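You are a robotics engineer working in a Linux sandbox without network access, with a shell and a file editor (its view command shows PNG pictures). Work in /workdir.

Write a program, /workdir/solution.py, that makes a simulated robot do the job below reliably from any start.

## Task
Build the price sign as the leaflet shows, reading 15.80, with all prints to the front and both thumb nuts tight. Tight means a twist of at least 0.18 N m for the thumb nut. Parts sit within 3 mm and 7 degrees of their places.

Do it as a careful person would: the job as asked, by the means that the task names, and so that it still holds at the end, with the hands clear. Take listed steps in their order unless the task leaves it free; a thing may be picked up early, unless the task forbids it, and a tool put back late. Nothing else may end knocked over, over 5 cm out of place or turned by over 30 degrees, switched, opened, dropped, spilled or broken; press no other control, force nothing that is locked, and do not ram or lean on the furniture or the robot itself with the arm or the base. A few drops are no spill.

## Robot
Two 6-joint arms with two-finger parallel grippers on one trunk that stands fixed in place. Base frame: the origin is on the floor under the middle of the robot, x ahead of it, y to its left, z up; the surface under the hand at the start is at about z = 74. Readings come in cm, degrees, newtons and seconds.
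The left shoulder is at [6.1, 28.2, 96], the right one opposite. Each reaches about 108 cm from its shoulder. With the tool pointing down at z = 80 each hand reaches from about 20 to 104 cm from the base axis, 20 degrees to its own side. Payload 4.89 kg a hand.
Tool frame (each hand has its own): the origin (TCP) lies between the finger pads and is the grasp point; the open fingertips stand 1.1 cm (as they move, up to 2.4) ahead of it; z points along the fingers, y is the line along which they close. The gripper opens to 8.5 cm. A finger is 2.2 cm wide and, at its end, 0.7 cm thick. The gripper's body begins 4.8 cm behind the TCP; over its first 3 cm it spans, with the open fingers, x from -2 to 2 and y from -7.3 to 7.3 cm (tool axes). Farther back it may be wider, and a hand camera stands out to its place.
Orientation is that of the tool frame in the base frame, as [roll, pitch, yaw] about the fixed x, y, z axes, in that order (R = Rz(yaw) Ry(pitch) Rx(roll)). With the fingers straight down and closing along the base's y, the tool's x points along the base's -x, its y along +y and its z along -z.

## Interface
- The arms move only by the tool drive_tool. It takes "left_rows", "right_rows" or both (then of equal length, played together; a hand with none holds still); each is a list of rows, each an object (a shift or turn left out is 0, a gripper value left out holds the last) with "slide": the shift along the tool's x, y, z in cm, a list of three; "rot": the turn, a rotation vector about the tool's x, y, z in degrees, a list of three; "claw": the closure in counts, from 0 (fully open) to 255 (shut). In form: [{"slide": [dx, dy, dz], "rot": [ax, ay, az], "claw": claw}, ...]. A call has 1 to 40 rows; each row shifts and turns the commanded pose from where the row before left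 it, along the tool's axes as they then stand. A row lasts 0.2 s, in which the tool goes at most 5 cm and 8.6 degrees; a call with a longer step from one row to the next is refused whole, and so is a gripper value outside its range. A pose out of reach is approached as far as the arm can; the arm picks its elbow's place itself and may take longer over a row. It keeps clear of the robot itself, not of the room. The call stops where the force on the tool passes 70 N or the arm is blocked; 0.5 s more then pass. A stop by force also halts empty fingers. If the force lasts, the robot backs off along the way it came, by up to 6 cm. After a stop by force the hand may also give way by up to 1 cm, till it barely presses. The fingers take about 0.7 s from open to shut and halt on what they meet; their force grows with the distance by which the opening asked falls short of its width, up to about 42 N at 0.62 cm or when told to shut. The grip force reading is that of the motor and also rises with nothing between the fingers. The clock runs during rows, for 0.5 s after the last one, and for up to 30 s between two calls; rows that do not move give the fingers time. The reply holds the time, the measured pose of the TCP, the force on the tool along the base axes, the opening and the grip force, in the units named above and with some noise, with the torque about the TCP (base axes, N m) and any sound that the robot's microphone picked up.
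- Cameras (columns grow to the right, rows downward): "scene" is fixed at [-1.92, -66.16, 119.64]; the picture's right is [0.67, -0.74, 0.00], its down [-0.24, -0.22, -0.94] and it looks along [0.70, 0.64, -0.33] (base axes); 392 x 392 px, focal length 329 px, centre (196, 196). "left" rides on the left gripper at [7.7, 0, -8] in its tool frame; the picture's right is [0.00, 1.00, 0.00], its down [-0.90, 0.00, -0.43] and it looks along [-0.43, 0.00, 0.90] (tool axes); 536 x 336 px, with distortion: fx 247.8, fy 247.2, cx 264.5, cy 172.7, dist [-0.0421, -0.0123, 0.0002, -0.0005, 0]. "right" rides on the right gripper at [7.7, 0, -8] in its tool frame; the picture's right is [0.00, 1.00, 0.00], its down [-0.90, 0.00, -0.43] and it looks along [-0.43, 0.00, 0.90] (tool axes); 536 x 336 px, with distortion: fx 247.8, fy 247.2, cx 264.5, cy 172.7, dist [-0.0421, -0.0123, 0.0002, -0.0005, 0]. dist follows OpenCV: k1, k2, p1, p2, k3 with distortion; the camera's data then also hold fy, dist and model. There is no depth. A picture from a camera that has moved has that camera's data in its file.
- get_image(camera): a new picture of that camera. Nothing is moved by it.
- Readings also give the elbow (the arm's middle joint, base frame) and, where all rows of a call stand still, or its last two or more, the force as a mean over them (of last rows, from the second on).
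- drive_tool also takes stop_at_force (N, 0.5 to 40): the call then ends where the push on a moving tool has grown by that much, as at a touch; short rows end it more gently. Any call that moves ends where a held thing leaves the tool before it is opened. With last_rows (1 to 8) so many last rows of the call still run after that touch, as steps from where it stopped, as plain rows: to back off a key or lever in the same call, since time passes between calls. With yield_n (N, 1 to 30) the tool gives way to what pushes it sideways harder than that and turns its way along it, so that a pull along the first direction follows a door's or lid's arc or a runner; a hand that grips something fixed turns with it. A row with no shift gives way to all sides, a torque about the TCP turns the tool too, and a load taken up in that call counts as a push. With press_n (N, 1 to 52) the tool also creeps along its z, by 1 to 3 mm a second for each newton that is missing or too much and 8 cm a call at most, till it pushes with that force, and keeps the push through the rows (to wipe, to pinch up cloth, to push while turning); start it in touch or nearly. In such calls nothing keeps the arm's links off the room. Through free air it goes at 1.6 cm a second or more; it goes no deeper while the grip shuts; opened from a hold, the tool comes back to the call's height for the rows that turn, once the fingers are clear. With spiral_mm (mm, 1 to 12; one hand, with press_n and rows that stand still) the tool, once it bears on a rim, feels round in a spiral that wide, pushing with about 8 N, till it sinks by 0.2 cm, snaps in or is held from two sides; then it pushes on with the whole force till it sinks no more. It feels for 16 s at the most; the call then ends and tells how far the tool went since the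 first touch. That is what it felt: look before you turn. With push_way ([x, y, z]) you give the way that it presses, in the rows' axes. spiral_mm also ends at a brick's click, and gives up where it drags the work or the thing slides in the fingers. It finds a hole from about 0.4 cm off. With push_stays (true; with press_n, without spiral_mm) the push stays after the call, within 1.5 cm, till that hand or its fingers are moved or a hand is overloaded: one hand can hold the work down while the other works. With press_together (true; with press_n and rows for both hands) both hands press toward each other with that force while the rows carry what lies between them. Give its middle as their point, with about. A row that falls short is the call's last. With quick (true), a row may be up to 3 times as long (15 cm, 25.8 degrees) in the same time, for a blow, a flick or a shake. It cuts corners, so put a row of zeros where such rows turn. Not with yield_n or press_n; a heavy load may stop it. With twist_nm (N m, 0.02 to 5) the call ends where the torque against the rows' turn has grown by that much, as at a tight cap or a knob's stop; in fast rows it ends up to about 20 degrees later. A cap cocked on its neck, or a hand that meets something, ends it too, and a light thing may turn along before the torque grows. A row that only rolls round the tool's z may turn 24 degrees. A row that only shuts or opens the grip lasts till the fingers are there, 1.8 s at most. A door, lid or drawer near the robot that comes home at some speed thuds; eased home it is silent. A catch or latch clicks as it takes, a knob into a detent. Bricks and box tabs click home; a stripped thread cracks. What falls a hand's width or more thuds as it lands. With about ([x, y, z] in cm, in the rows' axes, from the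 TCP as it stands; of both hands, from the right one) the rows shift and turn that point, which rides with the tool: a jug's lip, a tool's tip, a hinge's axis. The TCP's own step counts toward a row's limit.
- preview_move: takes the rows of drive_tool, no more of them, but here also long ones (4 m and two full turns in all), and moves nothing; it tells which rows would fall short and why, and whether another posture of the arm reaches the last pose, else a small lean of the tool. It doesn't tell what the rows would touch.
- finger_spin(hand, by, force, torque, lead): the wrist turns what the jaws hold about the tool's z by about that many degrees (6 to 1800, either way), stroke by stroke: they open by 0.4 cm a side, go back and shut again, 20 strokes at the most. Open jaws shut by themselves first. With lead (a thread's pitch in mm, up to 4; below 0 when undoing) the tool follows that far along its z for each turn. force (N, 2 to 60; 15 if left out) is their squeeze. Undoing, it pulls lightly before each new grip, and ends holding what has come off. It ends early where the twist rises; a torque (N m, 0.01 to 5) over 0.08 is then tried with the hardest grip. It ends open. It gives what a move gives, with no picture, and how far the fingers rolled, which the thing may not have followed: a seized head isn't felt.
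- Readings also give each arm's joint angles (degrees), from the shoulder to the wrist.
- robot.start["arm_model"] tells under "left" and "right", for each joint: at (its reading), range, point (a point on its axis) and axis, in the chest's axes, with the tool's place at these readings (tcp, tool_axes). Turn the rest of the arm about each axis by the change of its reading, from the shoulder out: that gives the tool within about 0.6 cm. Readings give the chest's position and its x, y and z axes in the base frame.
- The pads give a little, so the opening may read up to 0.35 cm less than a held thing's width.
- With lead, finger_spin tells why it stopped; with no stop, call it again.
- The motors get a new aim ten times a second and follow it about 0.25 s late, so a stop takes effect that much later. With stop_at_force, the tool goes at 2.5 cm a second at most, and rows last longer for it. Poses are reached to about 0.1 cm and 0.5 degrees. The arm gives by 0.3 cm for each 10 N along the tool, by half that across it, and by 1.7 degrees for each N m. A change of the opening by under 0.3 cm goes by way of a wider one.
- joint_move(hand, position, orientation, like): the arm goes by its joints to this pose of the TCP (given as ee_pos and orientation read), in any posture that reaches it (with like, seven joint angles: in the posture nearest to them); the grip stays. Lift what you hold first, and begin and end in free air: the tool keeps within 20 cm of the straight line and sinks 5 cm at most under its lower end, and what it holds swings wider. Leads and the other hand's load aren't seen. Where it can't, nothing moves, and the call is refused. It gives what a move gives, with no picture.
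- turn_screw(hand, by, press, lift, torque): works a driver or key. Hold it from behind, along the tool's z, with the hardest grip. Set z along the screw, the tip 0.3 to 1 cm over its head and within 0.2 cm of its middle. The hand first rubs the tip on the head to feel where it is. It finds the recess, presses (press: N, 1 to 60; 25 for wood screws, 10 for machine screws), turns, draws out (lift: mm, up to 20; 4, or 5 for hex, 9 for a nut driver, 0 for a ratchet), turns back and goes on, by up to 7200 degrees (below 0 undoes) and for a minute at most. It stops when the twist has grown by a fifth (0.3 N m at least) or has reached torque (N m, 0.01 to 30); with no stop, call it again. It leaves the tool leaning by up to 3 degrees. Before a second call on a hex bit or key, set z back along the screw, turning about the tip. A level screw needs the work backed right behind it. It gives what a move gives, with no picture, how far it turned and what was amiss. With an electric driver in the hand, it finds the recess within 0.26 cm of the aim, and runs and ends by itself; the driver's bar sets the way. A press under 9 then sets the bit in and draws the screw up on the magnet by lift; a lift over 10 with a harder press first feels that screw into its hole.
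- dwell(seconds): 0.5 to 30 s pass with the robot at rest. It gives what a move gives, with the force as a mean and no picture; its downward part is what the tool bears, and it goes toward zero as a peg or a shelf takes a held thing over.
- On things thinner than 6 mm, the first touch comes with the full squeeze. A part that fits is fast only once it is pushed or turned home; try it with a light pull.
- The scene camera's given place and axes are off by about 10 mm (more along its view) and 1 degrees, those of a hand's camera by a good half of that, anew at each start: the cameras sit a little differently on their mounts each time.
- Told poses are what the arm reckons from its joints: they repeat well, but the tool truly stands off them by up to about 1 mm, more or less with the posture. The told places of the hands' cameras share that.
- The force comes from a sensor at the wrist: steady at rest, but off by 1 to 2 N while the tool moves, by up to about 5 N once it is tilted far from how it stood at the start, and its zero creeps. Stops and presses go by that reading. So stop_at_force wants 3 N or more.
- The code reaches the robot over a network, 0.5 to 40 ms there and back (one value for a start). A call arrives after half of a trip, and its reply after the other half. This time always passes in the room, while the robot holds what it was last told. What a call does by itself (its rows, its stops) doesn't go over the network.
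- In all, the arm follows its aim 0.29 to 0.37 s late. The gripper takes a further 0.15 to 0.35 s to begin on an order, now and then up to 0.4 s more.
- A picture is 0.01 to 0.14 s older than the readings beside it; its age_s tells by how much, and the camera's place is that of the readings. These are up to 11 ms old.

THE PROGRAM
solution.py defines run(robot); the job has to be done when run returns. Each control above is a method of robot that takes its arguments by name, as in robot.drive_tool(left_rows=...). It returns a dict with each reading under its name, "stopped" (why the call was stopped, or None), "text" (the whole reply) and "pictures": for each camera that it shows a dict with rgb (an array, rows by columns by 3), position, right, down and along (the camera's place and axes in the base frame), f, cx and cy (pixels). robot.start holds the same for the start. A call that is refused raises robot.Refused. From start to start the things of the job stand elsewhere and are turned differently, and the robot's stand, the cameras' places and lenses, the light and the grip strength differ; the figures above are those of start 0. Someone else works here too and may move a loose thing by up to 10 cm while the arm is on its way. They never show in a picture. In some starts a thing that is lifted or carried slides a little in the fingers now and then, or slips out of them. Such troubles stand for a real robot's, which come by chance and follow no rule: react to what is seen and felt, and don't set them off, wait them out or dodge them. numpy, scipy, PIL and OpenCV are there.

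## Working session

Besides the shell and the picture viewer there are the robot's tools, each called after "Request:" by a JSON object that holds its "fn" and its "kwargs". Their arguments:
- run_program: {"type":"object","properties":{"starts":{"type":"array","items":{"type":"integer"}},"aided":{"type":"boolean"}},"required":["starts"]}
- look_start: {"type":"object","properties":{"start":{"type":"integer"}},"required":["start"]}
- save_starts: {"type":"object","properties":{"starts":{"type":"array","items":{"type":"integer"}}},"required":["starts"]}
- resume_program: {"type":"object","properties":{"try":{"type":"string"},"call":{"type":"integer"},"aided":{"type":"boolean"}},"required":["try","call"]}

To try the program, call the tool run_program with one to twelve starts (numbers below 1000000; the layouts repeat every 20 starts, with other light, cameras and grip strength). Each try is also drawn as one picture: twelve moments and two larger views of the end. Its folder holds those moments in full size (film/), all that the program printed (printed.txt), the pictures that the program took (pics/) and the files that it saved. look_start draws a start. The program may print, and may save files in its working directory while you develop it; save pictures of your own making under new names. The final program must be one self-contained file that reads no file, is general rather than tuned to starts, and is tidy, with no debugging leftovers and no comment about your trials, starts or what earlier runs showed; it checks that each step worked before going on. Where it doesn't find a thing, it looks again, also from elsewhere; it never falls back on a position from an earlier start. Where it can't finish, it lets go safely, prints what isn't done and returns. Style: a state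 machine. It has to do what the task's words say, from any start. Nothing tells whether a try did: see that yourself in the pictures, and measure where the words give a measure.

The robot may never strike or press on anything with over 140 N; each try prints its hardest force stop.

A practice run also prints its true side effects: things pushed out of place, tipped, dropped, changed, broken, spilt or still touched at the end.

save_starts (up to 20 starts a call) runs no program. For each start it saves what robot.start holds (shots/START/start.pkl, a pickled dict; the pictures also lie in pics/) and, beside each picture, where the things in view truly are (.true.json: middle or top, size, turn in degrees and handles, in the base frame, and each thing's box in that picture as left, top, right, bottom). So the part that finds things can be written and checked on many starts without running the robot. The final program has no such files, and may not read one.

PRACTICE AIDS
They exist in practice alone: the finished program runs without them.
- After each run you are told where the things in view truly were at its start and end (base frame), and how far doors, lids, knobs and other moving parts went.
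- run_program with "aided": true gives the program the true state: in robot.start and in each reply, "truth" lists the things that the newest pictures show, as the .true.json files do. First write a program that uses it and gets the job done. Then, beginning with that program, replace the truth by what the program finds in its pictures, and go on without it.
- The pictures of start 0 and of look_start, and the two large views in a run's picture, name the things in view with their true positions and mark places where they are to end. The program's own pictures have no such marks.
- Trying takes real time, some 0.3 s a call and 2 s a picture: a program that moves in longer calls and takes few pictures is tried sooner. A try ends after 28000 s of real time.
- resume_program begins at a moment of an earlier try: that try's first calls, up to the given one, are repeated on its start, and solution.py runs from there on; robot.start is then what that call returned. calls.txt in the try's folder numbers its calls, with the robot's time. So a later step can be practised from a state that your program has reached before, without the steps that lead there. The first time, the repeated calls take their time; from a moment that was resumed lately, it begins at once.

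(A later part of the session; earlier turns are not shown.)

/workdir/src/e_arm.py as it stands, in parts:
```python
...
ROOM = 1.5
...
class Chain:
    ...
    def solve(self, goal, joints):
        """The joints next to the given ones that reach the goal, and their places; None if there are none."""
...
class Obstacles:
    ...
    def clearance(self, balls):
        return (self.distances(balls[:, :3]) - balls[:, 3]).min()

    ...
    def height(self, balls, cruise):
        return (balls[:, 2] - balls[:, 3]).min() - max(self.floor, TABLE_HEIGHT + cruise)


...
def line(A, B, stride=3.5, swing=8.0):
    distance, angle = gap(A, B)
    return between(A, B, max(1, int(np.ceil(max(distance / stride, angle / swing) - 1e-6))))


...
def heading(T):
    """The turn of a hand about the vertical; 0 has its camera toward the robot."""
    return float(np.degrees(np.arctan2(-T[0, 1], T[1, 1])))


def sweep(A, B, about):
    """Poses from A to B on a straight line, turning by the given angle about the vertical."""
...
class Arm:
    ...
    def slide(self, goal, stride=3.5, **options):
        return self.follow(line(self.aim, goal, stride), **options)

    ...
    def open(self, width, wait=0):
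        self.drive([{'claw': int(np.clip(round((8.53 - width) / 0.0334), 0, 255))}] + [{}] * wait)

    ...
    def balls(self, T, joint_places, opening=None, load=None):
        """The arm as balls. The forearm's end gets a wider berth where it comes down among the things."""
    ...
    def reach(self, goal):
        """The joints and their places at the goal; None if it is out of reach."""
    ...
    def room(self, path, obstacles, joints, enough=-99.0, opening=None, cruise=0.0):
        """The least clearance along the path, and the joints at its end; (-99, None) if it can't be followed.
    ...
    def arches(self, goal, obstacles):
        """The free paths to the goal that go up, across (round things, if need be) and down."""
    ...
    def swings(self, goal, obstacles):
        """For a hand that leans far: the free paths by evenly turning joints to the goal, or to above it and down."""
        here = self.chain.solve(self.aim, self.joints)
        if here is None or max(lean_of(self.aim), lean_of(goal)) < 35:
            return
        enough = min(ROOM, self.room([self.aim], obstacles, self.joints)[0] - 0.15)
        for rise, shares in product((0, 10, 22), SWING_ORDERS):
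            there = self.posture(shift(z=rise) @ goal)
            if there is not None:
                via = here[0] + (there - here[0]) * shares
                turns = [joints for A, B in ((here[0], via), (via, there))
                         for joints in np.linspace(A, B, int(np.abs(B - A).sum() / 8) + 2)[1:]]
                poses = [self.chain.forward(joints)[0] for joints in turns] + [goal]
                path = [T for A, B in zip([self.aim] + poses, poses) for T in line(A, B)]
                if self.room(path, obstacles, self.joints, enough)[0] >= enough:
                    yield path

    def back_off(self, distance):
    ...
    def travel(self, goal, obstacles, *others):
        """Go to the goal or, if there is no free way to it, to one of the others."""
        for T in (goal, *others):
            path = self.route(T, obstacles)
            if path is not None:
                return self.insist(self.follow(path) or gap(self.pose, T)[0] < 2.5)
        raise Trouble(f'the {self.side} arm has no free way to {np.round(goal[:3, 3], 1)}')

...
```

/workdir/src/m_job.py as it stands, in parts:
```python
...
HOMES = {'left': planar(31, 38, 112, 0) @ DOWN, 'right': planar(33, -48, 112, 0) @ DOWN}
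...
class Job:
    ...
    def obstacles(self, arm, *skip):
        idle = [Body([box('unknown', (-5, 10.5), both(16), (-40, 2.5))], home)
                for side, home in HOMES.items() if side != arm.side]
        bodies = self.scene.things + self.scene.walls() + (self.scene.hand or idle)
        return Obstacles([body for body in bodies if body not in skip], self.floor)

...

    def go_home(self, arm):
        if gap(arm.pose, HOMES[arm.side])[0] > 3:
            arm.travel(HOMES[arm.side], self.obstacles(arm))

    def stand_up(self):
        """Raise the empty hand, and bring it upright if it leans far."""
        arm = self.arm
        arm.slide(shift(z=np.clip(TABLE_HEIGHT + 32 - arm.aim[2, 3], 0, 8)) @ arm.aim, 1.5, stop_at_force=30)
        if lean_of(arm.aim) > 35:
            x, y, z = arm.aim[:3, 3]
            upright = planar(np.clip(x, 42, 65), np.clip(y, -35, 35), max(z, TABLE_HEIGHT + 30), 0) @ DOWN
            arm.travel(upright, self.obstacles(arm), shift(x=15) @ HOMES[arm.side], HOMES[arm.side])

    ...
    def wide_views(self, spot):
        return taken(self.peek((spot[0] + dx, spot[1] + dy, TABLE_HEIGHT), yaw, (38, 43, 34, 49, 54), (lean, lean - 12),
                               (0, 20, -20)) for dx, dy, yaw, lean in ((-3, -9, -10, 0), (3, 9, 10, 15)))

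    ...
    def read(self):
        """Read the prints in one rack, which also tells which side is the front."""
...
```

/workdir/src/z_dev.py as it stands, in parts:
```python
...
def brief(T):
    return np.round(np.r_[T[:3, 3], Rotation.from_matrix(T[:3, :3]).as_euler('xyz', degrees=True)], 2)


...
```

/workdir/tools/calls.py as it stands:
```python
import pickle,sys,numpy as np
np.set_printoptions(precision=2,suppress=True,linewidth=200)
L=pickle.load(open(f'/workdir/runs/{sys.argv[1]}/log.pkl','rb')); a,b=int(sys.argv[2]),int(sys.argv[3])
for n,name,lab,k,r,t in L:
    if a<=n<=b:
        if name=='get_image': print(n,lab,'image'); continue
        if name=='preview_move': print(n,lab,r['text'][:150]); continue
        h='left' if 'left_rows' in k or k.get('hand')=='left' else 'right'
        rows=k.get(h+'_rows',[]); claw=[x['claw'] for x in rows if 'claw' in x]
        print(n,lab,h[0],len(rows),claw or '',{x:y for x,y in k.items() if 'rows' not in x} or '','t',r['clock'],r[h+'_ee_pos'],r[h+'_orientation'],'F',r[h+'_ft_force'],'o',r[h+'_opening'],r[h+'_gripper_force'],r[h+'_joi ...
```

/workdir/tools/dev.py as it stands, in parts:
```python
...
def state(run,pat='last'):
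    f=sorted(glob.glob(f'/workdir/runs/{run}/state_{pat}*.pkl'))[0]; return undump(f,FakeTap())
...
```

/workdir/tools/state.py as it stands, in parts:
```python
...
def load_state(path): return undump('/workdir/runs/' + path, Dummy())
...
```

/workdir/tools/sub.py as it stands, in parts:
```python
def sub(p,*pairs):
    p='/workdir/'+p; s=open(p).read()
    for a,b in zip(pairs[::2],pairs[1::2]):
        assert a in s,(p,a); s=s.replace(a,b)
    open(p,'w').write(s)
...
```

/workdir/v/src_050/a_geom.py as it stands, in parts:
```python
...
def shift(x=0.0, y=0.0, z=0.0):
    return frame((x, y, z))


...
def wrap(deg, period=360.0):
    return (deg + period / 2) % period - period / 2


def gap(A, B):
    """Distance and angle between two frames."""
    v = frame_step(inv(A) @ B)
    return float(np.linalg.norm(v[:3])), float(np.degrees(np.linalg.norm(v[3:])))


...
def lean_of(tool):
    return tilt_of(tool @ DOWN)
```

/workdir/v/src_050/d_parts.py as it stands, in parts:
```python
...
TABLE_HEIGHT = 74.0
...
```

```bash
cd /workdir && cat src/n_rescue.py src/p_end.py
```

```text
    # ------------------------------------------------------------ states: a part that has fallen

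    def recover(self):
        """Look from high up for a part that has slipped out or is not where it should be."""
        scene, arm, part, how = self.scene, self.arm, self.part, self.how
        if arm.load is not None:
            part.pose, arm.load = arm.pose @ arm.load.pose, None
        if part in scene.things:
            scene.things.remove(part)
        part.carrier, part.astray, self.pinch, self.grip = None, True, None, None
        self.shaken = part.kind in ('tile', 'post')
        self.floor = TABLE_HEIGHT + max(12, how.seat + how.entry + part.height + 2)
        arm.slide(shift(z=np.clip(self.floor + 4 - arm.aim[2, 3], 0.5, 10)) @ arm.aim, 1.5, stop_at_force=30)
        arm.open(8.5)
        near = part.middle
        searches = [self.wide_views(near)]
        if self.false_leads:
            self.look_over()
            searches.append(self.overview)
        leads = [lead for views in searches if views for lead in Silhouette(part, views, scene).candidates(near)]
        note('leads', *[np.r_[spot, merit] for spot, merit in leads])

        def promise(lead):
            spot, merit = lead
            followed = sum(np.linalg.norm(spot - old) < 4 for old in self.false_leads)
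            return merit - 0.005 * np.linalg.norm(spot[:2] - near[:2]) - 0.15 * followed

        self.leads = [spot for spot, _ in sorted(leads, key=promise, reverse=True)[:2]] + [near]
        return 'examine'

    def examine(self):
        """Follow the next lead, and measure from close by how the part lies."""
        scene, part = self.scene, self.part
        if not self.leads:
            raise Trouble(f'the {part.name} was not found')
        spot, size = self.leads.pop(0), np.ptp(bounds(part.solids), axis=0).max()
        self.floor = max(TABLE_HEIGHT + 10, spot[2] + min(size / 2, spot[2] - TABLE_HEIGHT) + 3)
        distances = max(20, 1.2 * size) + np.array([0, 4, 9, 15])
        for arm in self.arms_for(spot[1] if abs(spot[1]) > 14 else 0):
            self.use(arm)
            arm.open(8.5)
            views = taken(self.peek(spot, yaw, distances, (0, 12), (0, 25, -25, 50, -50)) for yaw in (-100, 0, 100))
            if len(views) > 1:
                break
        pose, merit = Silhouette(part, views, scene).trace(spot) if len(views) > 1 else (None, 0.0)
        note('merit', len(views), merit)
        if merit < LEAST_MERIT - 0.01 * min(len(self.false_leads), 18):
            self.false_leads.append(spot)
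            return 'examine'
        part.pose = pose
        if part.kind == 'bar' and tilt_of(pose) > 90:
            part.pose = pose @ shift(z=1.4) @ turn('x', 180)
        if part.kind == 'post' and tilt_of(pose) < 10:
            part.pose = pose @ turn('z', groove_turn(views, part) or 0)
        oriented = part.kind not in PRINTED or orient(part, views)
        if not oriented and abs(pose[2, 1]) < 0.8:
            fronts = [self.peek(part.middle, heading(pose) + more, distances + 4, (-22, -12, 0), (0, 20, -20, 40, -40))
                      for more in (90, -90)]
            oriented = orient(part, taken(fronts))
        scene.things.append(part)
        self.floor, self.side_view, self.oriented = TABLE_HEIGHT, views[len(views) // 2], oriented
        traced(self, oriented)
        return 'take_up'

    def take_up(self):
        """Go on in the usual way if the part stands upright with room for the hand; else it has to be pinched."""
        part = self.part
        if part.kind == 'nut' and tilt_of(part.pose) < 10 and self.near_seat(0.4):
            part.pose, part.carrier, part.astray = self.seat(0), self.base, False
            return 'choose'
        if self.oriented and tilt_of(part.pose) < 4 and len(self.failed_grips) < 4:
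            part.pose = planar(*part.pose[:3, 3], yaw_of(part.pose))
            arm = self.best_arm()
            if self.grips(arm)[0].room > 0.3:
                self.use(arm)
                return 'approach'
        return 'rescue'

    def fits_sign(self, arm, pinch):
        """Whether the arm can put the board or the star in its place while it holds it that way."""
        tool = self.seat(0) @ pinch.hold
        if self.part.kind in RESTS or not self.oriented or pinch.width > 1 or lean_of(tool) > 50:
            return False
        there = arm.reach(tool)
        if there is None or arm.reach(shift(z=self.how.hover + 2) @ tool) is None:
            return False
        return arm.room([tool], self.obstacles(arm, self.part), there[0], opening=pinch.opening)[0] > 0.5

    def ranked_pinches(self):
        """The pinches of the part, each with an arm, best first."""
        part, options = self.part, []
        others = [t for t in self.scene.things if t is not part] + self.scene.walls()
        for pinch, arm in product(pinches(part, others)[:200], self.arms.values()):
            tool = part.pose @ pinch.hold
            tried = sum(gap(tool, old)[0] < 1.5 and gap(tool, old)[1] < 40 for old in self.pinched)
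            across = max(0.0, -np.sign(HOMES[arm.side][1, 3]) * tool[1, 3])
            worth = pinch.merit - 0.4 * tried - 0.01 * across + 0.05 * (arm is self.arm)
            if part.kind not in RESTS:
                worth += 1.2 if self.fits_sign(arm, pinch) else 1.0 * leaves_room(part, pinch)
            options.append((worth, pinch, arm))
        return [option[1:] for option in sorted(options, key=lambda option: -option[0])]

    def reach_pinch(self):
        """Bring a hand to just short of the best pinch that it has a free way to; gives that pinch, or None."""
        others, tries = self.scene.shapes(self.part), {arm: 0 for arm in self.arms.values()}
        for pinch, arm in self.ranked_pinches():
            tool = self.part.pose @ pinch.hold
            if tries[arm] > 12 or not arm.can_pinch(tool, pinch.opening, others, -0.05):
                continue
            tries[arm] += 1
            self.use(arm)
            arm.open(pinch.opening)
            path = arm.route(tool @ shift(z=-6), self.obstacles(arm), (tool, shift(z=6) @ tool))
            if path is not None:
                self.pinched.append(tool)
                arm.insist(arm.follow(path))
                return pinch
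        return None

    def rescue(self):
        """Pinch the part as it lies, and lift it."""
        part = self.part
        if len(self.pinched) >= MOST_PINCHES:
            return 'give_up'
        pinch = self.reach_pinch()
        if pinch is None:
            return 'drag'
        arm, tool = self.arm, part.pose @ pinch.hold
        direct = self.fits_sign(arm, pinch)
        note('pinch', arm.side, pinch.width, pinch.merit, 'lean', lean_of(tool), lean_of(pinch.rest @ pinch.hold), 'rest', tilt_of(pinch.rest), pinch.drop)
        arm.insist(arm.slide(tool @ shift(z=-2), 1.0, stop_at_force=8))
        arm.settle(tool @ shift(z=-2), within=0.06)
        if not arm.feel(arm.aim @ shift(z=2)):
            arm.insist(gap(arm.pose, tool)[0] < 0.5)
            arm.back_off(finger_tip(pinch.width) - finger_tip(pinch.opening) + 0.03)
        arm.shut()
        note('pinched', arm.opening, arm.squeeze, arm.force, brief(inv(tool) @ arm.pose))
        if abs(arm.opening - pinch.width) > 0.4 + 0.05 * pinch.width:
            raise Trouble(f'the fingers did not close on the {part.name}')
        self.scene.things.remove(part)
        self.pinch, arm.held_width = pinch, pinch.width
        arm.load = Body(part.solids, frame((inv(arm.pose) @ part.pose)[:3, 3], pinch.hold[:3, :3].T))
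        arm.load.pose[1, 3] = inv(pinch.hold)[1, 3]
        arm.insist(arm.slide(shift(z=5) @ arm.aim, 0.5, stop_at_force=15))
        look(self, 'lifted')
        if direct:
            self.pinch, self.grip, part.astray = None, Grip(arm, 0, 0, 0, 0), False
            return 'carry'
        self.offers = 0
        return 'set_down' if part.kind in RESTS or not leaves_room(part, pinch) else 'offer'

    def resting_places(self):
        """The free places for the pinched part, best first. Where it is to lie, the next pinch has to be in reach."""
        part, rest, others = self.part, self.pinch.rest, self.scene.shapes(self.part)
        places = self.scene.free_places(part, rest, self.arm.pose @ self.arm.load.pose, self.pinched[:-1])
        options = list(product(sequels(part, rest) if tilt_of(rest) > 80 else (), self.arms.values()))

        def hindered(place):
            return sum(not arm.can_pinch(place @ pinch.hold, pinch.opening, others, 0.5) for pinch, arm in options)

        return sorted(places, key=lambda place: max(hindered(place), len(options) / 2))

    def set_down(self):
        """Bring the pinched part to its rest at a free place."""
        scene, part, arm, pinch = self.scene, self.part, self.arm, self.pinch
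        obstacles = self.obstacles(arm)
        for place in self.resting_places():
            goal = self.over(place, pinch.drop)
            there, clear = arm.reach(goal), goal @ shift(z=-6)
            if there is not None and arm.room([shift(z=2.5) @ goal], obstacles, there[0])[0] > 0.3 \
                    and arm.room([goal], obstacles, there[0], opening=pinch.opening)[0] > 0.3:
                path = arm.route(shift(z=4.5) @ goal, obstacles, (goal, clear, shift(z=8) @ clear))
                if path is not None:
                    break
        else:
            raise Trouble(f'the {arm.side} arm has no free way to a free place')
        arm.insist(arm.follow(path))
        if arm.slide(shift(z=1.5) @ goal, 0.5, stop_at_force=8):
            arm.settle(shift(z=1.5) @ goal, within=0.2)
            arm.feel(shift(z=-1.5 - 0.6 * (pinch.drop == 0)) @ arm.aim, 5.0)
        note('set', str(arm.stopped)[:20], arm.force, brief(inv(place) @ arm.pose @ arm.load.pose))
        look(self, 'set')
        self.let_go(place, None)
        self.stand_up()
        scene.things.remove(part)
        self.pinch, self.leads, self.failed_grips = None, [part.middle], []
        return 'examine'

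    def drag(self):
        """Press a fingertip on a part that the fingers can't get round, and draw it to where there is more room."""
        scene, part = self.scene, self.part
        for (tool, way), arm in product(drags(part, scene.shapes(part))[:40], self.both_arms):
            if arm.reach(tool) is not None and arm.reach(way @ tool) is not None:
                self.use(arm)
                arm.shut()
                path = arm.route(shift(z=6) @ tool, self.obstacles(arm), (tool, way @ tool))
                if path is not None:
                    break
        else:
            raise Trouble(f'no hand has a free way to the {part.name}')
        self.pinched.append(tool)
        note('drag', arm.side, brief(tool), way[:2, 3])
        arm.insist(arm.follow(path))
        if arm.slide(shift(z=1.0) @ tool, 0.5, stop_at_force=8) and not arm.feel(shift(z=-0.5) @ tool, 4.0):
            arm.drive(rows_through(arm.aim, line(arm.aim, way @ arm.aim, 0.4))[0], press_n=5, yield_n=10)
            arm.aim = arm.pose
            part.pose = way @ part.pose
        self.stand_up()
        scene.things.remove(part)
        self.leads = [part.middle]
        return 'examine'

    # ------------------------------------------------------------ states: from one hand to the other

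    def offer(self):
        """Hold the board or the star, which can't stand by itself, upright in the air for the other hand."""
        scene, part, arm = self.scene, self.part, self.arm
        taker, options = self.other(arm), []
        for (x, y), yaw in product(MEETING_SPOTS, range(0, 360, 15)):
            place = planar(x, y, MEETING_HEIGHT, yaw)
            joints = arm.posture(self.over(place, 0))
            if joints is not None and taker.reach(planar(x, y, MEETING_HEIGHT + 16, 0) @ DOWN) is not None:
                strain = abs(joints[4] - 90) + 0.5 * abs(joints[2] - 105) + 0.1 * abs(joints[5] - arm.joints[5])
                options.append((strain + 0.3 * max(0, abs(joints[3] - 90) - 60), place))
        arm.slide(shift(z=max(0.0, MEETING_HEIGHT - arm.aim[2, 3])) @ arm.aim, 2.0, stop_at_force=15)
        for _, place in sorted(options, key=lambda option: option[0])[:15]:
            goal = self.over(place, 0)
            path = arm.route(goal, self.obstacles(arm), [goal @ shift(z=-8)])
            if path is not None:
                break
        else:
            raise Trouble(f'the {arm.side} arm has no free way to the other hand')
        note('offer', brief(place), lean_of(goal))
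        arm.insist(arm.follow(path))
        arm.settle(goal, within=0.2)
        scene.things.append(part)
        scene.hand = pieces([Body(hand_solids(arm.opening), arm.pose)])
        self.giver, self.arm = arm, taker
        return 'hand_over'

    def hand_over(self):
        """See with the free hand's camera how the other hand holds the part; take it if it is upright."""
        scene, part, giver = self.scene, self.part, self.giver
        giver.read(self.robot.dwell(seconds=0.5))
        part.pose, self.offers = giver.pose @ giver.load.pose, self.offers + 1
        if giver.lost_load or self.offers > MOST_OFFERS:
            self.end_offer()
            return 'recover' if giver.lost_load else 'set_down'
        self.arm.open(8.5)
        far = heading(part.pose) + (90 if part.pose[:3, 1] @ giver.pose[:3, 2] < 0 else -90)
        views = taken(self.peek(part.middle, far + more, (22, 26, 30), (-22, -12, 0), (0, 15, -15))
                      for more in (-40, 40, 0))
        share, miss = scene.measure(part, views, HELD_STEPS, spread(0.5, 0.3, 0.3, 4, 2, 3))
        note('offered', len(views), share, brief(miss))
        if share < 0.35:
            raise Trouble(f'the {part.name} was not seen in the {giver.side} hand')
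        part.pose = part.pose @ miss
        self.oriented = self.oriented or orient(part, views)
        giver.load.pose = inv(giver.pose) @ part.pose
        traced(self, self.oriented)
        if not self.oriented:
            raise Trouble(f'the print of the {part.name} was not seen')
        if tilt_of(part.pose) > 3:
            self.end_offer()
            return 'offer'
        part.pose, self.side_view = planar(*part.pose[:3, 3], yaw_of(part.pose)), views[-1]
        return 'approach'

    def end_offer(self):
        """Go on with the hand that holds the part."""
        self.use(self.giver)
        self.scene.things.remove(self.part)
        self.giver, self.scene.hand = None, []

    def part_hands(self):
        """Both hands hold the part: the first lets go and leaves."""
        arm, giver = self.arm, self.giver
        giver.load = None
        giver.open(self.pinch.opening)
        giver.slide(giver.aim @ shift(z=-7), 1.0, stop_at_force=30)
        arm.slide(shift(z=4) @ arm.aim, 1.0, stop_at_force=12)
        self.scene.hand = pieces([Body(hand_solids(arm.opening), arm.pose),
                                  Body(arm.load.solids, arm.pose @ arm.load.pose)])
        self.go_home(giver)
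        self.giver, self.pinch, self.scene.hand = None, None, []
        return 'carry'

    # ------------------------------------------------------------ states: ending

    def give_up(self):
        """Set down what a hand still holds, and let go."""
        if self.giver is not None:
            self.end_offer() if self.arm.load is None else self.part_hands()
        if self.arm.lost_load:
            self.arm.load = None
        if self.arm.load is not None:
            self.set_down() if self.pinch else self.put_back()
        elif self.part is not None:
            self.withdraw()
        return 'finish'

    def finish(self):
        self.use(self.other(self.arm))
        self.go_home(self.arm)
        return 'end'

    def report(self):
        undone = [name for step, (name, _) in enumerate(STEPS) if step not in self.fitted]
        if undone:
            say('Not done; still to be fitted:', ', '.join(undone))
        if self.unconfirmed:
            say('Fitted, but not seen to sit right:', ', '.join(self.unconfirmed))
        if not undone and not self.unconfirmed:
            say('The sign is built, and both nuts are tight.')
```

```bash
cd /workdir && cat tools/state.py; cat build.sh; cat drops.py; ls runs/054_start238; tail -60 runs/054_start238/notes.txt | cut -c1-220
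```

```text
"""offline: load(run, statefile) -> job with a dummy robot"""
import pickle, glob, sys
import numpy as np
np.set_printoptions(precision=2, suppress=True, linewidth=200)
exec(compile(''.join(open(f).read() for f in sorted(glob.glob('/workdir/src/[a-z]_*.py'))), 'all', 'exec'))
class Dummy:
    Refused = RuntimeError
    def preview_move(self, **k): return {'text': 'ok'}
def load_state(path): return undump('/workdir/runs/' + path, Dummy())
def load_log(run): return {e[0]: e for e in pickle.load(open(f'/workdir/runs/{run}/log.pkl', 'rb'))}
#!/bin/bash
# build.sh [resume-state] [stop-expression] [extra file]
cd /workdir
{ cat src/[a-w]_*.py; cat src/z_dev.py; [ -n "$3" ] && cat $3
echo "RESUME = '$1'"; echo "STOP = lambda job: ${2:-False}"; echo "DUMP = ('choose', 'carry', 'insert', 'recover', 'verify', 'tighten', 'put_back', 'search', 'inventory', 'grasp', 'rescue', 'examine', 'set_down', 'hand_over', 'drag', 'offer', 'part_hands')"; } > solution.py
python tools/lint2.py solution.py | grep UNDEF; python -c "import ast;ast.parse(open('solution.py').read())"


_Job = Job
DROP_KINDS = ('tile', 'post', 'bar', 'board', 'rail', 'nut', 'star')
SKIP = ()
CHANCE = 0.3


class Job(_Job):
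    """emulated slips"""
    def carry(self):
        if not hasattr(self, 'rng'):
            self.rng, self.dropped = np.random.default_rng(int(abs(self.robot.start['right_ee_pos'][0] * 100))), set()
        first = self.step not in self.dropped
        self.dropped.add(self.step)
        if not first or self.part.kind not in DROP_KINDS or self.rng.random() > CHANCE:
            return _Job.carry(self)
        arm = self.arm
        path = arm.route(self.over(self.seat(self.grip.seat_yaw), self.how.hover), self.obstacles(arm))
        if path is None:
            raise Trouble('no way')
        rows = []
        k = int(self.rng.integers(1, max(2, len(path) - 2)))
        for T in path[:k + 3][:39]:
            step = frame_step(inv(arm.aim) @ T)
            rows.append({'slide': step[:3].tolist(), 'rot': np.degrees(step[3:]).tolist()})
            arm.aim = T
        rows[min(k, len(rows) - 1)]['claw'] = int((8.53 - self.how.width - 1.5) / 0.0334)
        arm.read(self.robot.drive_tool(**{f'{arm.side}_rows': rows})); arm.aim = arm.pose
        print('DROP', self.robot.calls, self.part.name); note('DROP', self.part.name)
        return 'recover'
calls.txt
film
film.png
log.pkl
notes.txt
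pics
printed.txt
solution.py
state_choose_564.pkl
state_choose_568.pkl
state_choose_572.pkl
state_choose_576.pkl
state_choose_580.pkl
state_choose_584.pkl
state_choose_588.pkl
state_choose_592.pkl
state_choose_596.pkl
state_choose_600.pkl
state_choose_604.pkl
state_examine_562.pkl
state_examine_566.pkl
state_examine_570.pkl
state_examine_574.pkl
state_examine_578.pkl
state_examine_582.pkl
state_examine_586.pkl
state_examine_590.pkl
state_examine_594.pkl
state_examine_598.pkl
state_examine_602.pkl
state_examine_606.pkl
state_last_608.pkl
state_recover_557.pkl
state_recover_564.pkl
state_recover_568.pkl
state_recover_572.pkl
state_recover_576.pkl
state_recover_580.pkl
state_recover_584.pkl
state_recover_588.pkl
state_recover_592.pkl
state_recover_596.pkl
state_recover_600.pkl
state_recover_604.pkl
state_set_down_555.pkl
    HEARD 585 ['hardest press of base, trunk or arm so far: 79 N', 'stops so far: 1']
    HEARD 586 ['hardest press of base, trunk or arm so far: 79 N', 'stops so far: 1']
    leads
[586] 966s examine post
    SETBACK examine the left arm has no free way to [ 31.  38. 112.]
[586] 966s withdraw post
    HEARD 587 ['hardest press of base, trunk or arm so far: 79 N', 'stops so far: 1']
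    HEARD 588 ['hardest press of base, trunk or arm so far: 79 N', 'stops so far: 1']
[588] 972s choose post
[588] 972s recover post
    HEARD 589 ['hardest press of base, trunk or arm so far: 79 N', 'stops so far: 1']
    HEARD 590 ['hardest press of base, trunk or arm so far: 79 N', 'stops so far: 1']
    leads
[590] 974s examine post
    SETBACK examine the left arm has no free way to [ 31.  38. 112.]
[590] 974s withdraw post
    HEARD 591 ['hardest press of base, trunk or arm so far: 79 N', 'stops so far: 1']
    HEARD 592 ['hardest press of base, trunk or arm so far: 79 N', 'stops so far: 1']
[592] 980s choose post
[592] 980s recover post
    HEARD 593 ['hardest press of base, trunk or arm so far: 79 N', 'stops so far: 1']
    HEARD 594 ['hardest press of base, trunk or arm so far: 79 N', 'stops so far: 1']
    leads
[594] 982s examine post
    SETBACK examine the left arm has no free way to [ 31.  38. 112.]
[594] 982s withdraw post
    HEARD 595 ['hardest press of base, trunk or arm so far: 79 N', 'stops so far: 1']
    HEARD 596 ['hardest press of base, trunk or arm so far: 79 N', 'stops so far: 1']
[596] 989s choose post
[596] 989s recover post
    HEARD 597 ['hardest press of base, trunk or arm so far: 79 N', 'stops so far: 1']
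    HEARD 598 ['hardest press of base, trunk or arm so far: 79 N', 'stops so far: 1']
    leads
[598] 992s examine post
    SETBACK examine the left arm has no free way to [ 31.  38. 112.]
[598] 992s withdraw post
    HEARD 599 ['hardest press of base, trunk or arm so far: 79 N', 'stops so far: 1']
    HEARD 600 ['hardest press of base, trunk or arm so far: 79 N', 'stops so far: 1']
[600] 998s choose post
[600] 998s recover post
    HEARD 601 ['hardest press of base, trunk or arm so far: 79 N', 'stops so far: 1']
    HEARD 602 ['hardest press of base, trunk or arm so far: 79 N', 'stops so far: 1']
    leads
[602] 1000s examine post
    SETBACK examine the left arm has no free way to [ 31.  38. 112.]
[602] 1000s withdraw post
    HEARD 603 ['hardest press of base, trunk or arm so far: 79 N', 'stops so far: 1']
    HEARD 604 ['hardest press of base, trunk or arm so far: 79 N', 'stops so far: 1']
[604] 1007s choose post
[604] 1007s recover post
    HEARD 605 ['hardest press of base, trunk or arm so far: 79 N', 'stops so far: 1']
    HEARD 606 ['hardest press of base, trunk or arm so far: 79 N', 'stops so far: 1']
    leads
[606] 1009s examine post
    SETBACK examine the left arm has no free way to [ 31.  38. 112.]
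[606] 1009s give_up post
    HEARD 607 ['hardest press of base, trunk or arm so far: 79 N', 'stops so far: 1']
    HEARD 608 ['hardest press of base, trunk or arm so far: 79 N', 'stops so far: 1']
[608] 1016s finish post
    SETBACK finish the left arm has no free way to [ 31.  38. 112.]
```

```bash
cd /workdir && cat src/z_dev.py
```

```text
# ======================= development harness (never part of the final program)
import pickle, time, traceback, os


class Tap:
    def __init__(self, robot, calls=0):
        self._r, self.calls, self.log, self.start = robot, calls, [], robot.start
        self.Refused, self.truth, self.clock, self.label = robot.Refused, {}, 0.0, ''
        self.note(robot.start)

    def note(self, reply):
        for t in reply.get('truth') or []:
            if isinstance(t, dict):
                self.truth.setdefault(t['name'], [])
        seen = {}
        tr = reply.get('truth')
        if isinstance(tr, dict):
            tr = tr.get('things', [])
        for t in tr or []:
            seen.setdefault(t['name'], []).append(t)
        self.seen = seen or getattr(self, 'seen', {})
        self.clock = reply.get('clock', self.clock)

    def __getattr__(self, name):
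        def call(**k):
            self.calls += 1
            t = time.time()
            r = getattr(self._r, name)(**k)
            self.note(r)
            extra = [x for x in r['text'].split('\n') if not x.startswith(('hardest', 'stops so', 'left', 'right', 'chest', 'clock', 'stopped', 'taken', 'fingers', 'strokes'))]
            if name == 'preview_move':
                if 'short' in r['text']: note('PREVIEW', r['text'][:160])
            elif extra and name != 'get_image': note('HEARD', self.calls, extra); print('HEARD', self.calls, self.label, extra)
            self.log.append((self.calls, name, self.label, k, {a: b for a, b in r.items() if a != 'pictures'}, time.time() - t))
            return r
        return call


def dump(job, tap, name):
    class P(pickle.Pickler):
        def persistent_id(self, o):
            if o is tap: return 'robot'
            if isinstance(o, type) and globals().get(o.__name__) is o and o.__module__ == Tap.__module__: return o.__name__
            if isinstance(o, np.ndarray) and o.ndim == 3 and o.shape[0] == 336: return 'image'
    with open(name, 'wb') as f: P(f).dump(job)


def undump(name, tap):
    class U(pickle.Unpickler):
        def persistent_load(self, p):
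            return tap if p == 'robot' else np.zeros((336, 536, 3), np.float32) if p == 'image' else globals()[p]
    with open(name, 'rb') as f: job = U(f).load()
    if 'fitted' not in job.__dict__:
        n = job.__dict__.pop('step'); job.refits = 0; job.fitted, job.shaken, job.refound = {}, bool(job.part and job.part.astray), None
        for k, (name, x) in enumerate(STEPS[:n]):
            job.fitted[k] = min([t for t in job.scene.things if t.name == name and t.placed], key=lambda t: np.linalg.norm(t.pose[:3, 3] - apply(job.base.pose, (x, 0, 0))))
    job.__dict__.setdefault('barred', [])
    return job


NOTES = None


def note(*words):
    print('   ', *[np.round(w, 2) if isinstance(w, (float, np.ndarray)) else (w[0], round(w[1], 2)) if isinstance(w, tuple) and len(w) == 2 else w for w in words], flush=True, file=NOTES)


def brief(T):
    return np.round(np.r_[T[:3, 3], Rotation.from_matrix(T[:3, :3]).as_euler('xyz', degrees=True)], 2)


TRUE_NAMES = {'number one tile': '1', 'number five tile': '5', 'decimal point tile': '.', 'number eight tile': '8',
              'number zero tile': '0', 'unit tile': 'unit', 'number six tile': '6', 'number three tile': '3',
              'grooved post': 'post', 'middle bar': 'bar', 'name board': 'board', 'top rail': 'rail',
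              'thumb nut': 'nut', 'offer star': 'star', 'sign base': 'base', 'near tile holder': 'tile rack', 'far tile holder': 'tile rack',
              'post holder': 'post rack', 'star holder': 'star rack', 'name board holder': 'board rack'}
TRUE_HEIGHT = {'post': 18.4, 'bar': 1.4, 'board': 7.2, 'rail': 2.6, 'nut': 1.6, 'star': 8.8, 'base': 4.4, 'tile': 7.0, 'post rack': 3.0}


def true_pose(t):
    return planar(t['centre'][0], t['centre'][1], t['foot_top_z'][0], t['yaw'])


def where(job, thing):
    return job.arm.pose @ job.arm.load.pose if thing not in job.scene.things and job.arm.load is not None else thing.pose


def truth_of(job, thing):
    T = where(job, thing)
    c = apply(T, (0, 0, TRUE_HEIGHT.get(thing.kind, 2.0) / 2))
    found = [t for n, ts in job.robot.seen.items() if TRUE_NAMES.get(n) == thing.name for t in ts]
    if not found: return None
    t = min(found, key=lambda t: np.linalg.norm(np.array(t['centre']) - c))
    twins = [o for o in job.scene.things if o.name == thing.name and o is not thing]
    if any(np.linalg.norm(o.pose[:2, 3] - t['centre'][:2]) < 1.5 for o in twins): return None
    return t, (np.array(t['centre']) - c) @ T[:3, :3], 0 if thing.kind == 'nut' else wrap(t['yaw'] - yaw_of(T), 180 if thing.kind in ('bar', 'rail') or 'rack' in thing.kind else 360)


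def error(job, thing):
    r = truth_of(job, thing)
    return 'err ?' if r is None else f'err {r[1][0]:.2f} {r[1][1]:.2f} {r[1][2]:.2f} yaw {r[2]:.1f} tilt {r[0]["tilt"]}'


def look(job, where):
    if job.robot.seen and LOOK:
        job.arm.look(); check(job, where)


LOOK = True


def check(job, where):
    """compare all with the truth"""
    held = job.part if job.arm.load is not None else None
    for thing in job.scene.things + ([held] if held else []):
        r = truth_of(job, thing)
        if r is None or thing.astray: continue
        t, d, dy = r
        odd = np.linalg.norm(d) > (0.24 if thing is held else 0.35 if thing.placed else 0.7) or abs(dy) > 4 or t['tilt'] > (1 if thing is held else 4)
        key = np.round(d * 3).tolist() if thing is held else t['centre']
        if odd and getattr(thing, 'told', None) != key:
            thing.told = key
            line = f'EVENT {job.robot.calls} {job.robot.label} {where}: {thing.name} {"held" if thing is held else ""} {error(job, thing)} {t["foot_top_z"]} open {job.arm.opening}'
            note(line); print(line)


def traced(job, oriented):
    t = truth_of(job, job.part)
    line = f'TRACED {job.robot.calls} {job.part.name} at {np.round(job.part.middle, 1)} tilt {tilt_of(job.part.pose):.0f} {oriented}'
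    if t: line += f' err {np.round(np.array(t[0]["centre"]) - job.part.middle, 2)} tilt {t[0]["tilt"]}'
    note(line); print(line)


def run(robot):
    np.set_printoptions(precision=2, suppress=True, linewidth=200)
    global NOTES
    NOTES = open('notes.txt', 'w')
    t0 = time.time()
    if RESUME:
        tap = Tap(robot, int(RESUME.split('_')[-1][:-4]))
        job = undump('/workdir/runs/' + RESUME, tap)
    else:
        tap = Tap(robot)
        job = Job(tap)
    try:
        while job.state != 'end':
            tap.label = f'{job.state} {getattr(job.part, "name", "")}'
            dump(job, tap, f'state_{job.state}_{tap.calls}.pkl') if job.state in DUMP else None
            print(f'[{tap.calls}] {tap.clock:.0f}s {tap.label}', flush=True, file=NOTES)
            if STOP and STOP(job): break
            job.advance()
    except Exception:
        traceback.print_exc(file=NOTES); NOTES.flush(); print('CRASH', tap.label, traceback.format_exc().strip().split('\n')[-1])
    job.report()
    pickle.dump(tap.log, open('log.pkl', 'wb'))
    dump(job, tap, f'state_last_{tap.calls}.pkl')
    print('step', job.step, 'calls', tap.calls, 'pictures', sum(l[1] == 'get_image' for l in tap.log), 'real', round(time.time() - t0), 'own', round(time.time() - t0 - sum(l[-1] for l in tap.log)), 'clock', tap.clock)
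```

```bash
cd /workdir && head -40 runs/054_start238/notes.txt | cut -c1-220; cat > /tmp/t1.py <<'E'
exec(open('/workdir/tools/state.py').read())
job = load_state('054_start238/state_examine_562.pkl')
arm = job.arms['left']
print(job.floor, brief(arm.pose), arm.joints, lean_of(arm.pose), heading(arm.pose))
print(arm.chain.range)
obs = job.obstacles(arm)
goal = HOMES['left']
print('reach', arm.reach(goal)[0])
print('room start', arm.room([arm.aim], obs, arm.joints))
print(len(list(islice(arm.arches(goal, obs), 3))))
start = arm.aim
about = wrap(heading(goal) - heading(start))
there = arm.reach(goal)
wanted = ((there[0][0] - arm.joints[0]) - (there[0][5] - arm.joints[5])) * arm.chain.axes[0, 2]
about += 360 * round((wanted - about) / 360)
print(about)
j = arm.joints
for T in sweep(start, goal, about):
    f = arm.chain.solve(T, j)
    if f is None: print(brief(T), 'none'); continue
    j = f[0]
    b = arm.balls(T, f[1])
    print(brief(T), j, obs.clearance(b), obs.height(b, 9))
E
python /tmp/t1.py
```

```text
[555] 899s set_down post
    HEARD 557 ['hardest press of base, trunk or arm so far: 79 N', 'stops so far: 1']
    SETBACK set_down the part slipped out of the fingers
[557] 905s recover post
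    HEARD 558 ['hardest press of base, trunk or arm so far: 79 N', 'stops so far: 1']
    HEARD 559 ['hardest press of base, trunk or arm so far: 79 N', 'stops so far: 1']
    HEARD 561 ['hardest press of base, trunk or arm so far: 79 N', 'stops so far: 1']
    trace [0.63 0.67] [0.94 0.91]
    trace [0.72 0.71 0.6 ] [0.84 0.84 0.76]
    trace [0.71 0.71 0.6 ] [0.84 0.84 0.75]
    trace [0.88 0.76] [0.9  0.78]
    trace [0.91 0.76 0.69] [0.83 0.7  0.77]
    trace [0.91 0.76 0.68] [0.83 0.7  0.76]
    trace [-0.03  0.17] [-0.39 -0.01]
    trace [0.16 0.15 0.14] [-0.06 -0.06 -0.22]
    trace [0.14 0.15 0.17] [ 0.02  0.02 -0.09]
    trace [0.28 0.03] [0.56 0.18]
    trace [0.26 0.02 0.22] [0.55 0.19 0.43]
    trace [0.26 0.04 0.15] [0.54 0.21 0.32]
    trace [-0.26 -0.28] [ 0.31 -0.01]
    trace [-0.23 -0.26 -0.2 ] [ 0.25  0.05 -0.04]
    trace [-0.22 -0.29 -0.21] [ 0.14 -0.2  -0.47]
    trace [0.48 0.15] [0.29 0.19]
    trace [0.49 0.11 0.42] [0.26 0.13 0.26]
    trace [0.29 0.07 0.18] [0.19 0.09 0.16]
    leads [ 58.76 -22.64  75.97   0.9 ] [ 58.53 -23.26  76.22   0.79] [ 46.49 -55.15  80.31   0.36] [ 47.9  -67.42  77.46   0.27] [ 41.83 -28.21  85.78   0.11] [ 34.58 -40.62  88.53  -0.  ]
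[562] 927s examine post
    SETBACK examine the left arm has no free way to [ 31.  38. 112.]
[562] 927s withdraw post
    HEARD 563 ['hardest press of base, trunk or arm so far: 79 N', 'stops so far: 1']
    HEARD 564 ['hardest press of base, trunk or arm so far: 79 N', 'stops so far: 1']
[564] 932s choose post
[564] 932s recover post
    HEARD 565 ['hardest press of base, trunk or arm so far: 79 N', 'stops so far: 1']
    HEARD 566 ['hardest press of base, trunk or arm so far: 79 N', 'stops so far: 1']
    leads
[566] 934s examine post
    SETBACK examine the left arm has no free way to [ 31.  38. 112.]
[566] 934s withdraw post
    HEARD 567 ['hardest press of base, trunk or arm so far: 79 N', 'stops so far: 1']
98.8 [ 40.32 -39.02 106.   180.    12.1  150.3 ] [60.  54.4 25.1 90.  96.1 29.7] 12.099999999999985 -29.699999999999992
[[-167.  167.]
 [ -92.  109.]
 [  14.  161.]
 [ -63.  270.]
 [-167.  167.]
 [-172.  172.]]
reach [-22.92 -39.5  118.62  79.12  90.   -22.91]
room start (np.float64(-3.9359737001987227), array([60.1 , 54.06, 26.31, 90.78, 95.98, 29.56]))
0
29.99599005831837
[ 39.67 -35.7  105.91 180.    11.48 151.31] [59.13 46.48 39.68 96.1  95.78 29.94] -1.9359230067072972 5.884157754578055
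[ 39.28 -32.35 106.18 180.    10.95 152.61] [58.09 40.64 49.27 99.37 95.57 30.25] 1.3137444305183137 6.166523215902643
[ 38.89 -29.   106.46 180.    10.43 153.92] [ 56.96  35.45  57.34 101.78  95.33  30.46] 4.567534660352644 6.448958148433647
[ 38.49 -25.65 106.74 180.     9.91 155.22] [ 55.72  30.68  64.37 103.57  95.08  30.57] 7.825523118585062 6.731462095039362
[ 38.1  -22.3  107.02 180.     9.39 156.52] [ 54.37  26.17  70.64 104.89  94.8   30.56] 11.08778196963276 7.014034592867645
[ 37.7  -18.95 107.29 180.     8.87 157.83] [ 52.89  21.84  76.33 105.81  94.51  30.42] 14.354380046562087 7.296675173384287
[ 37.31 -15.6  107.57 180.     8.35 159.13] [ 51.26  17.62  81.54 106.37  94.21  30.14] 15.149239885980341 7.579383362411804
[ 36.91 -12.25 107.85 180.     7.82 160.44] [ 49.47  13.48  86.34 106.61  93.89  29.69] 15.275744248227069 7.862158680168804
[ 36.52  -8.9  108.12 180.     7.3  161.74] [ 47.49   9.39  90.76 106.53  93.56  29.04] 15.419895105710962 8.145000641309693
[ 36.13  -5.55 108.4  180.     6.78 163.05] [ 45.29   5.32  94.85 106.15  93.21  28.18] 15.580782364496221 8.42790875496496
[ 35.73  -2.2  108.68 180.     6.26 164.35] [ 42.84   1.26  98.62 105.45  92.85  27.06] 14.254304113620364 8.710882524781809
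[ 35.34   1.15 108.95 180.     5.74 165.65] [ 40.1   -2.8  102.07 104.44  92.49  25.65] 12.304769868407938 8.993921448965366
[ 34.94   4.5  109.23 180.     5.22 166.96] [ 37.03  -6.86 105.2  103.12  92.12  23.91] 10.609939238815159 9.277025020320181
[ 34.55   7.85 109.51 180.     4.69 168.26] [ 33.58 -10.9  108.03 101.48  91.74  21.78] 9.244010377317196 9.560192726292385
[ 34.15  11.2  109.78 180.     4.17 169.57] [ 29.68 -14.92 110.53  99.55  91.37  19.21] 8.29557069810005 9.843424049012057
[ 33.76  14.55 110.06 180.     3.65 170.87] [ 25.28 -18.89 112.7   97.32  91.01  16.12] 7.865664042532067 10.12671846533624
[ 33.37  17.9  110.34 180.     3.13 172.17] [ 20.29 -22.75 114.53  94.84  90.67  12.46] 8.061890399444195 10.410075446892264
[ 32.97  21.25 110.62 180.     2.61 173.48] [ 14.67 -26.46 116.02  92.15  90.37   8.15] 8.986033174487517 10.693494460121542
[ 32.58  24.6  110.89 180.     2.09 174.78] [  8.36 -29.93 117.17  89.32  90.11   3.15] 10.712338010014989 10.976974966323766
[ 32.18  27.95 111.17 180.     1.56 176.09] [  1.36 -33.08 117.98  86.47  89.93  -2.55] 13.254760390722183 11.260516421701652
[ 31.79  31.3  111.45 180.     1.04 177.39] [ -6.3  -35.8  118.47  83.71  89.84  -8.9 ] 14.755549604952947 11.544118277405914
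[ 31.39  34.65 111.72 180.     0.52 178.7 ] [-14.46 -37.97 118.67  81.2   89.86 -15.75] 13.146011250147069 11.827779979580782
[ 31.  38. 112. 180.   0. 180.] [-22.86 -39.47 118.59  79.12  90.   -22.85] 11.785172853819915 12.111500969410002
```

```bash
cd /workdir && python tools/calls.py 054_start238 555 566 j | cut -c1-260
```

```text
556 set_down post every row is in reach
557 set_down post l 26   t 904.8 [54.18, -34.35, 83.19] [180.0, -49.9, -119.8] F [1.9, -0.2, -1.6] o 0.0 34.0 [37.1, 62.4, 0.0, 55.6, 126.7, 40.7, 101.4] 
558 recover post l 7  {'stop_at_force': 30} t 909.5 [54.21, -34.33, 93.19] [180.0, -49.9, -119.7] F [1.0, -0.4, -2.2] o 0.0 35.5 [37.1, 55.8, 0.0, 53.0, 117.4, 40.7, 101.3] 
559 recover post l 1 [1]  t 911.5 [54.22, -34.33, 93.16] [180.0, -50.0, -119.8] F [1.3, -0.4, -1.9] o 8.53 0.1 [37.1, 55.8, 0.0, 53.1, 117.6, 40.6, 101.3] 
560 recover post every row is in reach
561 recover post l 27   t 927.4 [40.32, -39.02, 106.0] [180.0, 12.1, 150.3] F [0.7, -0.6, -0.6] o 8.53 0.1 [60.0, 54.4, 0.0, 25.1, 90.0, 96.1, 29.7] 
562 recover post image
563 withdraw post l 1 [0]  t 931.4 [40.32, -39.02, 106.01] [180.0, 12.1, 150.3] F [0.5, -0.7, -0.9] o 8.53 0.1 [60.0, 54.4, 0.0, 25.1, 90.0, 96.0, 29.7] 
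564 withdraw post l 1  {'stop_at_force': 30} t 932.2 [40.33, -39.03, 106.39] [180.0, 12.1, 150.3] F [-0.3, -1.1, -0.9] o 8.53 0.0 [60.0, 54.6, 0.0, 24.2, 89.3, 96.0, 29.7] 
565 recover post l 1  {'stop_at_force': 30} t 933.1 [40.34, -39.01, 106.87] [180.0, 12.1, 150.3] F [-0.3, -0.7, -0.6] o 8.53 0.1 [60.0, 55.0, 0.0, 22.8, 88.3, 96.0, 29.7] 
566 recover post l 1 [1]  t 934.0 [40.34, -39.02, 106.86] [180.0, 12.1, 150.3] F [0.0, -0.4, -0.5] o 8.53 0.0 [60.0, 55.0, 0.0, 22.8, 88.2, 96.0, 29.7] 
```

```bash
cd /workdir && cat > /tmp/e1.py <<'E'
exec(open('/workdir/tools/sub.py').read())
sub('src/e_arm.py', """                if self.room(path, obstacles, self.joints, enough)[0] >= enough:
                    yield path
""", """                third, clear = len(path) // 3, max(enough, 0.3)
                least, joints = self.room(path[:third], obstacles, self.joints, enough)
                if joints is not None and least >= enough and self.room(path[third:], obstacles, joints, clear)[0] >= clear:
                    yield path

    def get_clear(self, obstacles):
        \"\"\"If the arm stands close to something, take it a short way to where it has more room.\"\"\"
        here, options = self.room([self.aim], obstacles, self.joints)[0], []
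        for way in ((0, 0, 8), (0, 8, 0), (0, -8, 0), (-8, 0, 0), (8, 0, 0)) if here < ROOM else ():
            path = line(self.aim, shift(*way) @ self.aim, 1.5)
            least, joints = self.room(path, obstacles, self.joints)
            if least > here - 0.15:
                options.append((self.room(path[-1:], obstacles, joints)[0], path))
        room, path = max(options, key=lambda option: option[0], default=(here, None))
        if room > here + 1:
            self.follow(path, stop_at_force=15)
""")
sub('src/m_job.py', """    def go_home(self, arm):
        if gap(arm.pose, HOMES[arm.side])[0] > 3:
            arm.travel(HOMES[arm.side], self.obstacles(arm))
""", """    def go_home(self, arm):
        if gap(arm.pose, HOMES[arm.side])[0] > 3:
            arm.travel(HOMES[arm.side], self.obstacles(arm))
""")
sub('src/m_job.py', """        arm.slide(shift(z=np.clip(TABLE_HEIGHT + 32 - arm.aim[2, 3], 0, 8)) @ arm.aim, 1.5, stop_at_force=30)
        if lean_of""", """        arm.slide(shift(z=np.clip(TABLE_HEIGHT + 32 - arm.aim[2, 3], 0, 8)) @ arm.aim, 1.5, stop_at_force=30)
        arm.get_clear(self.obstacles(arm))
        if lean_of""")
E
python /tmp/e1.py; cat > /tmp/t1.py <<'E'
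exec(open('/workdir/tools/state.py').read())
job = load_state('054_start238/state_recover_557.pkl')
arm = job.arms['left']
arm.load=None
job.floor = 98.8
arm.aim = arm.pose = shift(z=10) @ arm.pose
arm.opening = 8.5
arm.joints = np.array([37.1, 55.8, 53.1, 117.6, 40.6, 101.3])
obs = job.obstacles(arm)
print(arm.room([arm.aim], obs, arm.joints))
def follow(path, **k):
    r, j = arm.room(path, obs, arm.joints)
    print('follow', len(path), brief(path[-1]), r, j)
    arm.aim = arm.pose = path[-1]; arm.joints = j
    return True
arm.follow = follow
arm.look = lambda: 'view'
arm.stopped = None
import time; t=time.time()
print(job.wide_views((54,-34)), time.time()-t)
E
python /tmp/t1.py
```

```text
(np.float64(-6.027460064117022), array([ 37.14,  55.78,  53.  , 117.42,  40.65, 101.33]))
follow 18 [  55.09  -25.3   102.76 -180.     -3.   -170.  ] -3.0274600641170224 [43.94 53.35 27.94 79.41 87.63 53.95]
['view'] 34.84601926803589
```

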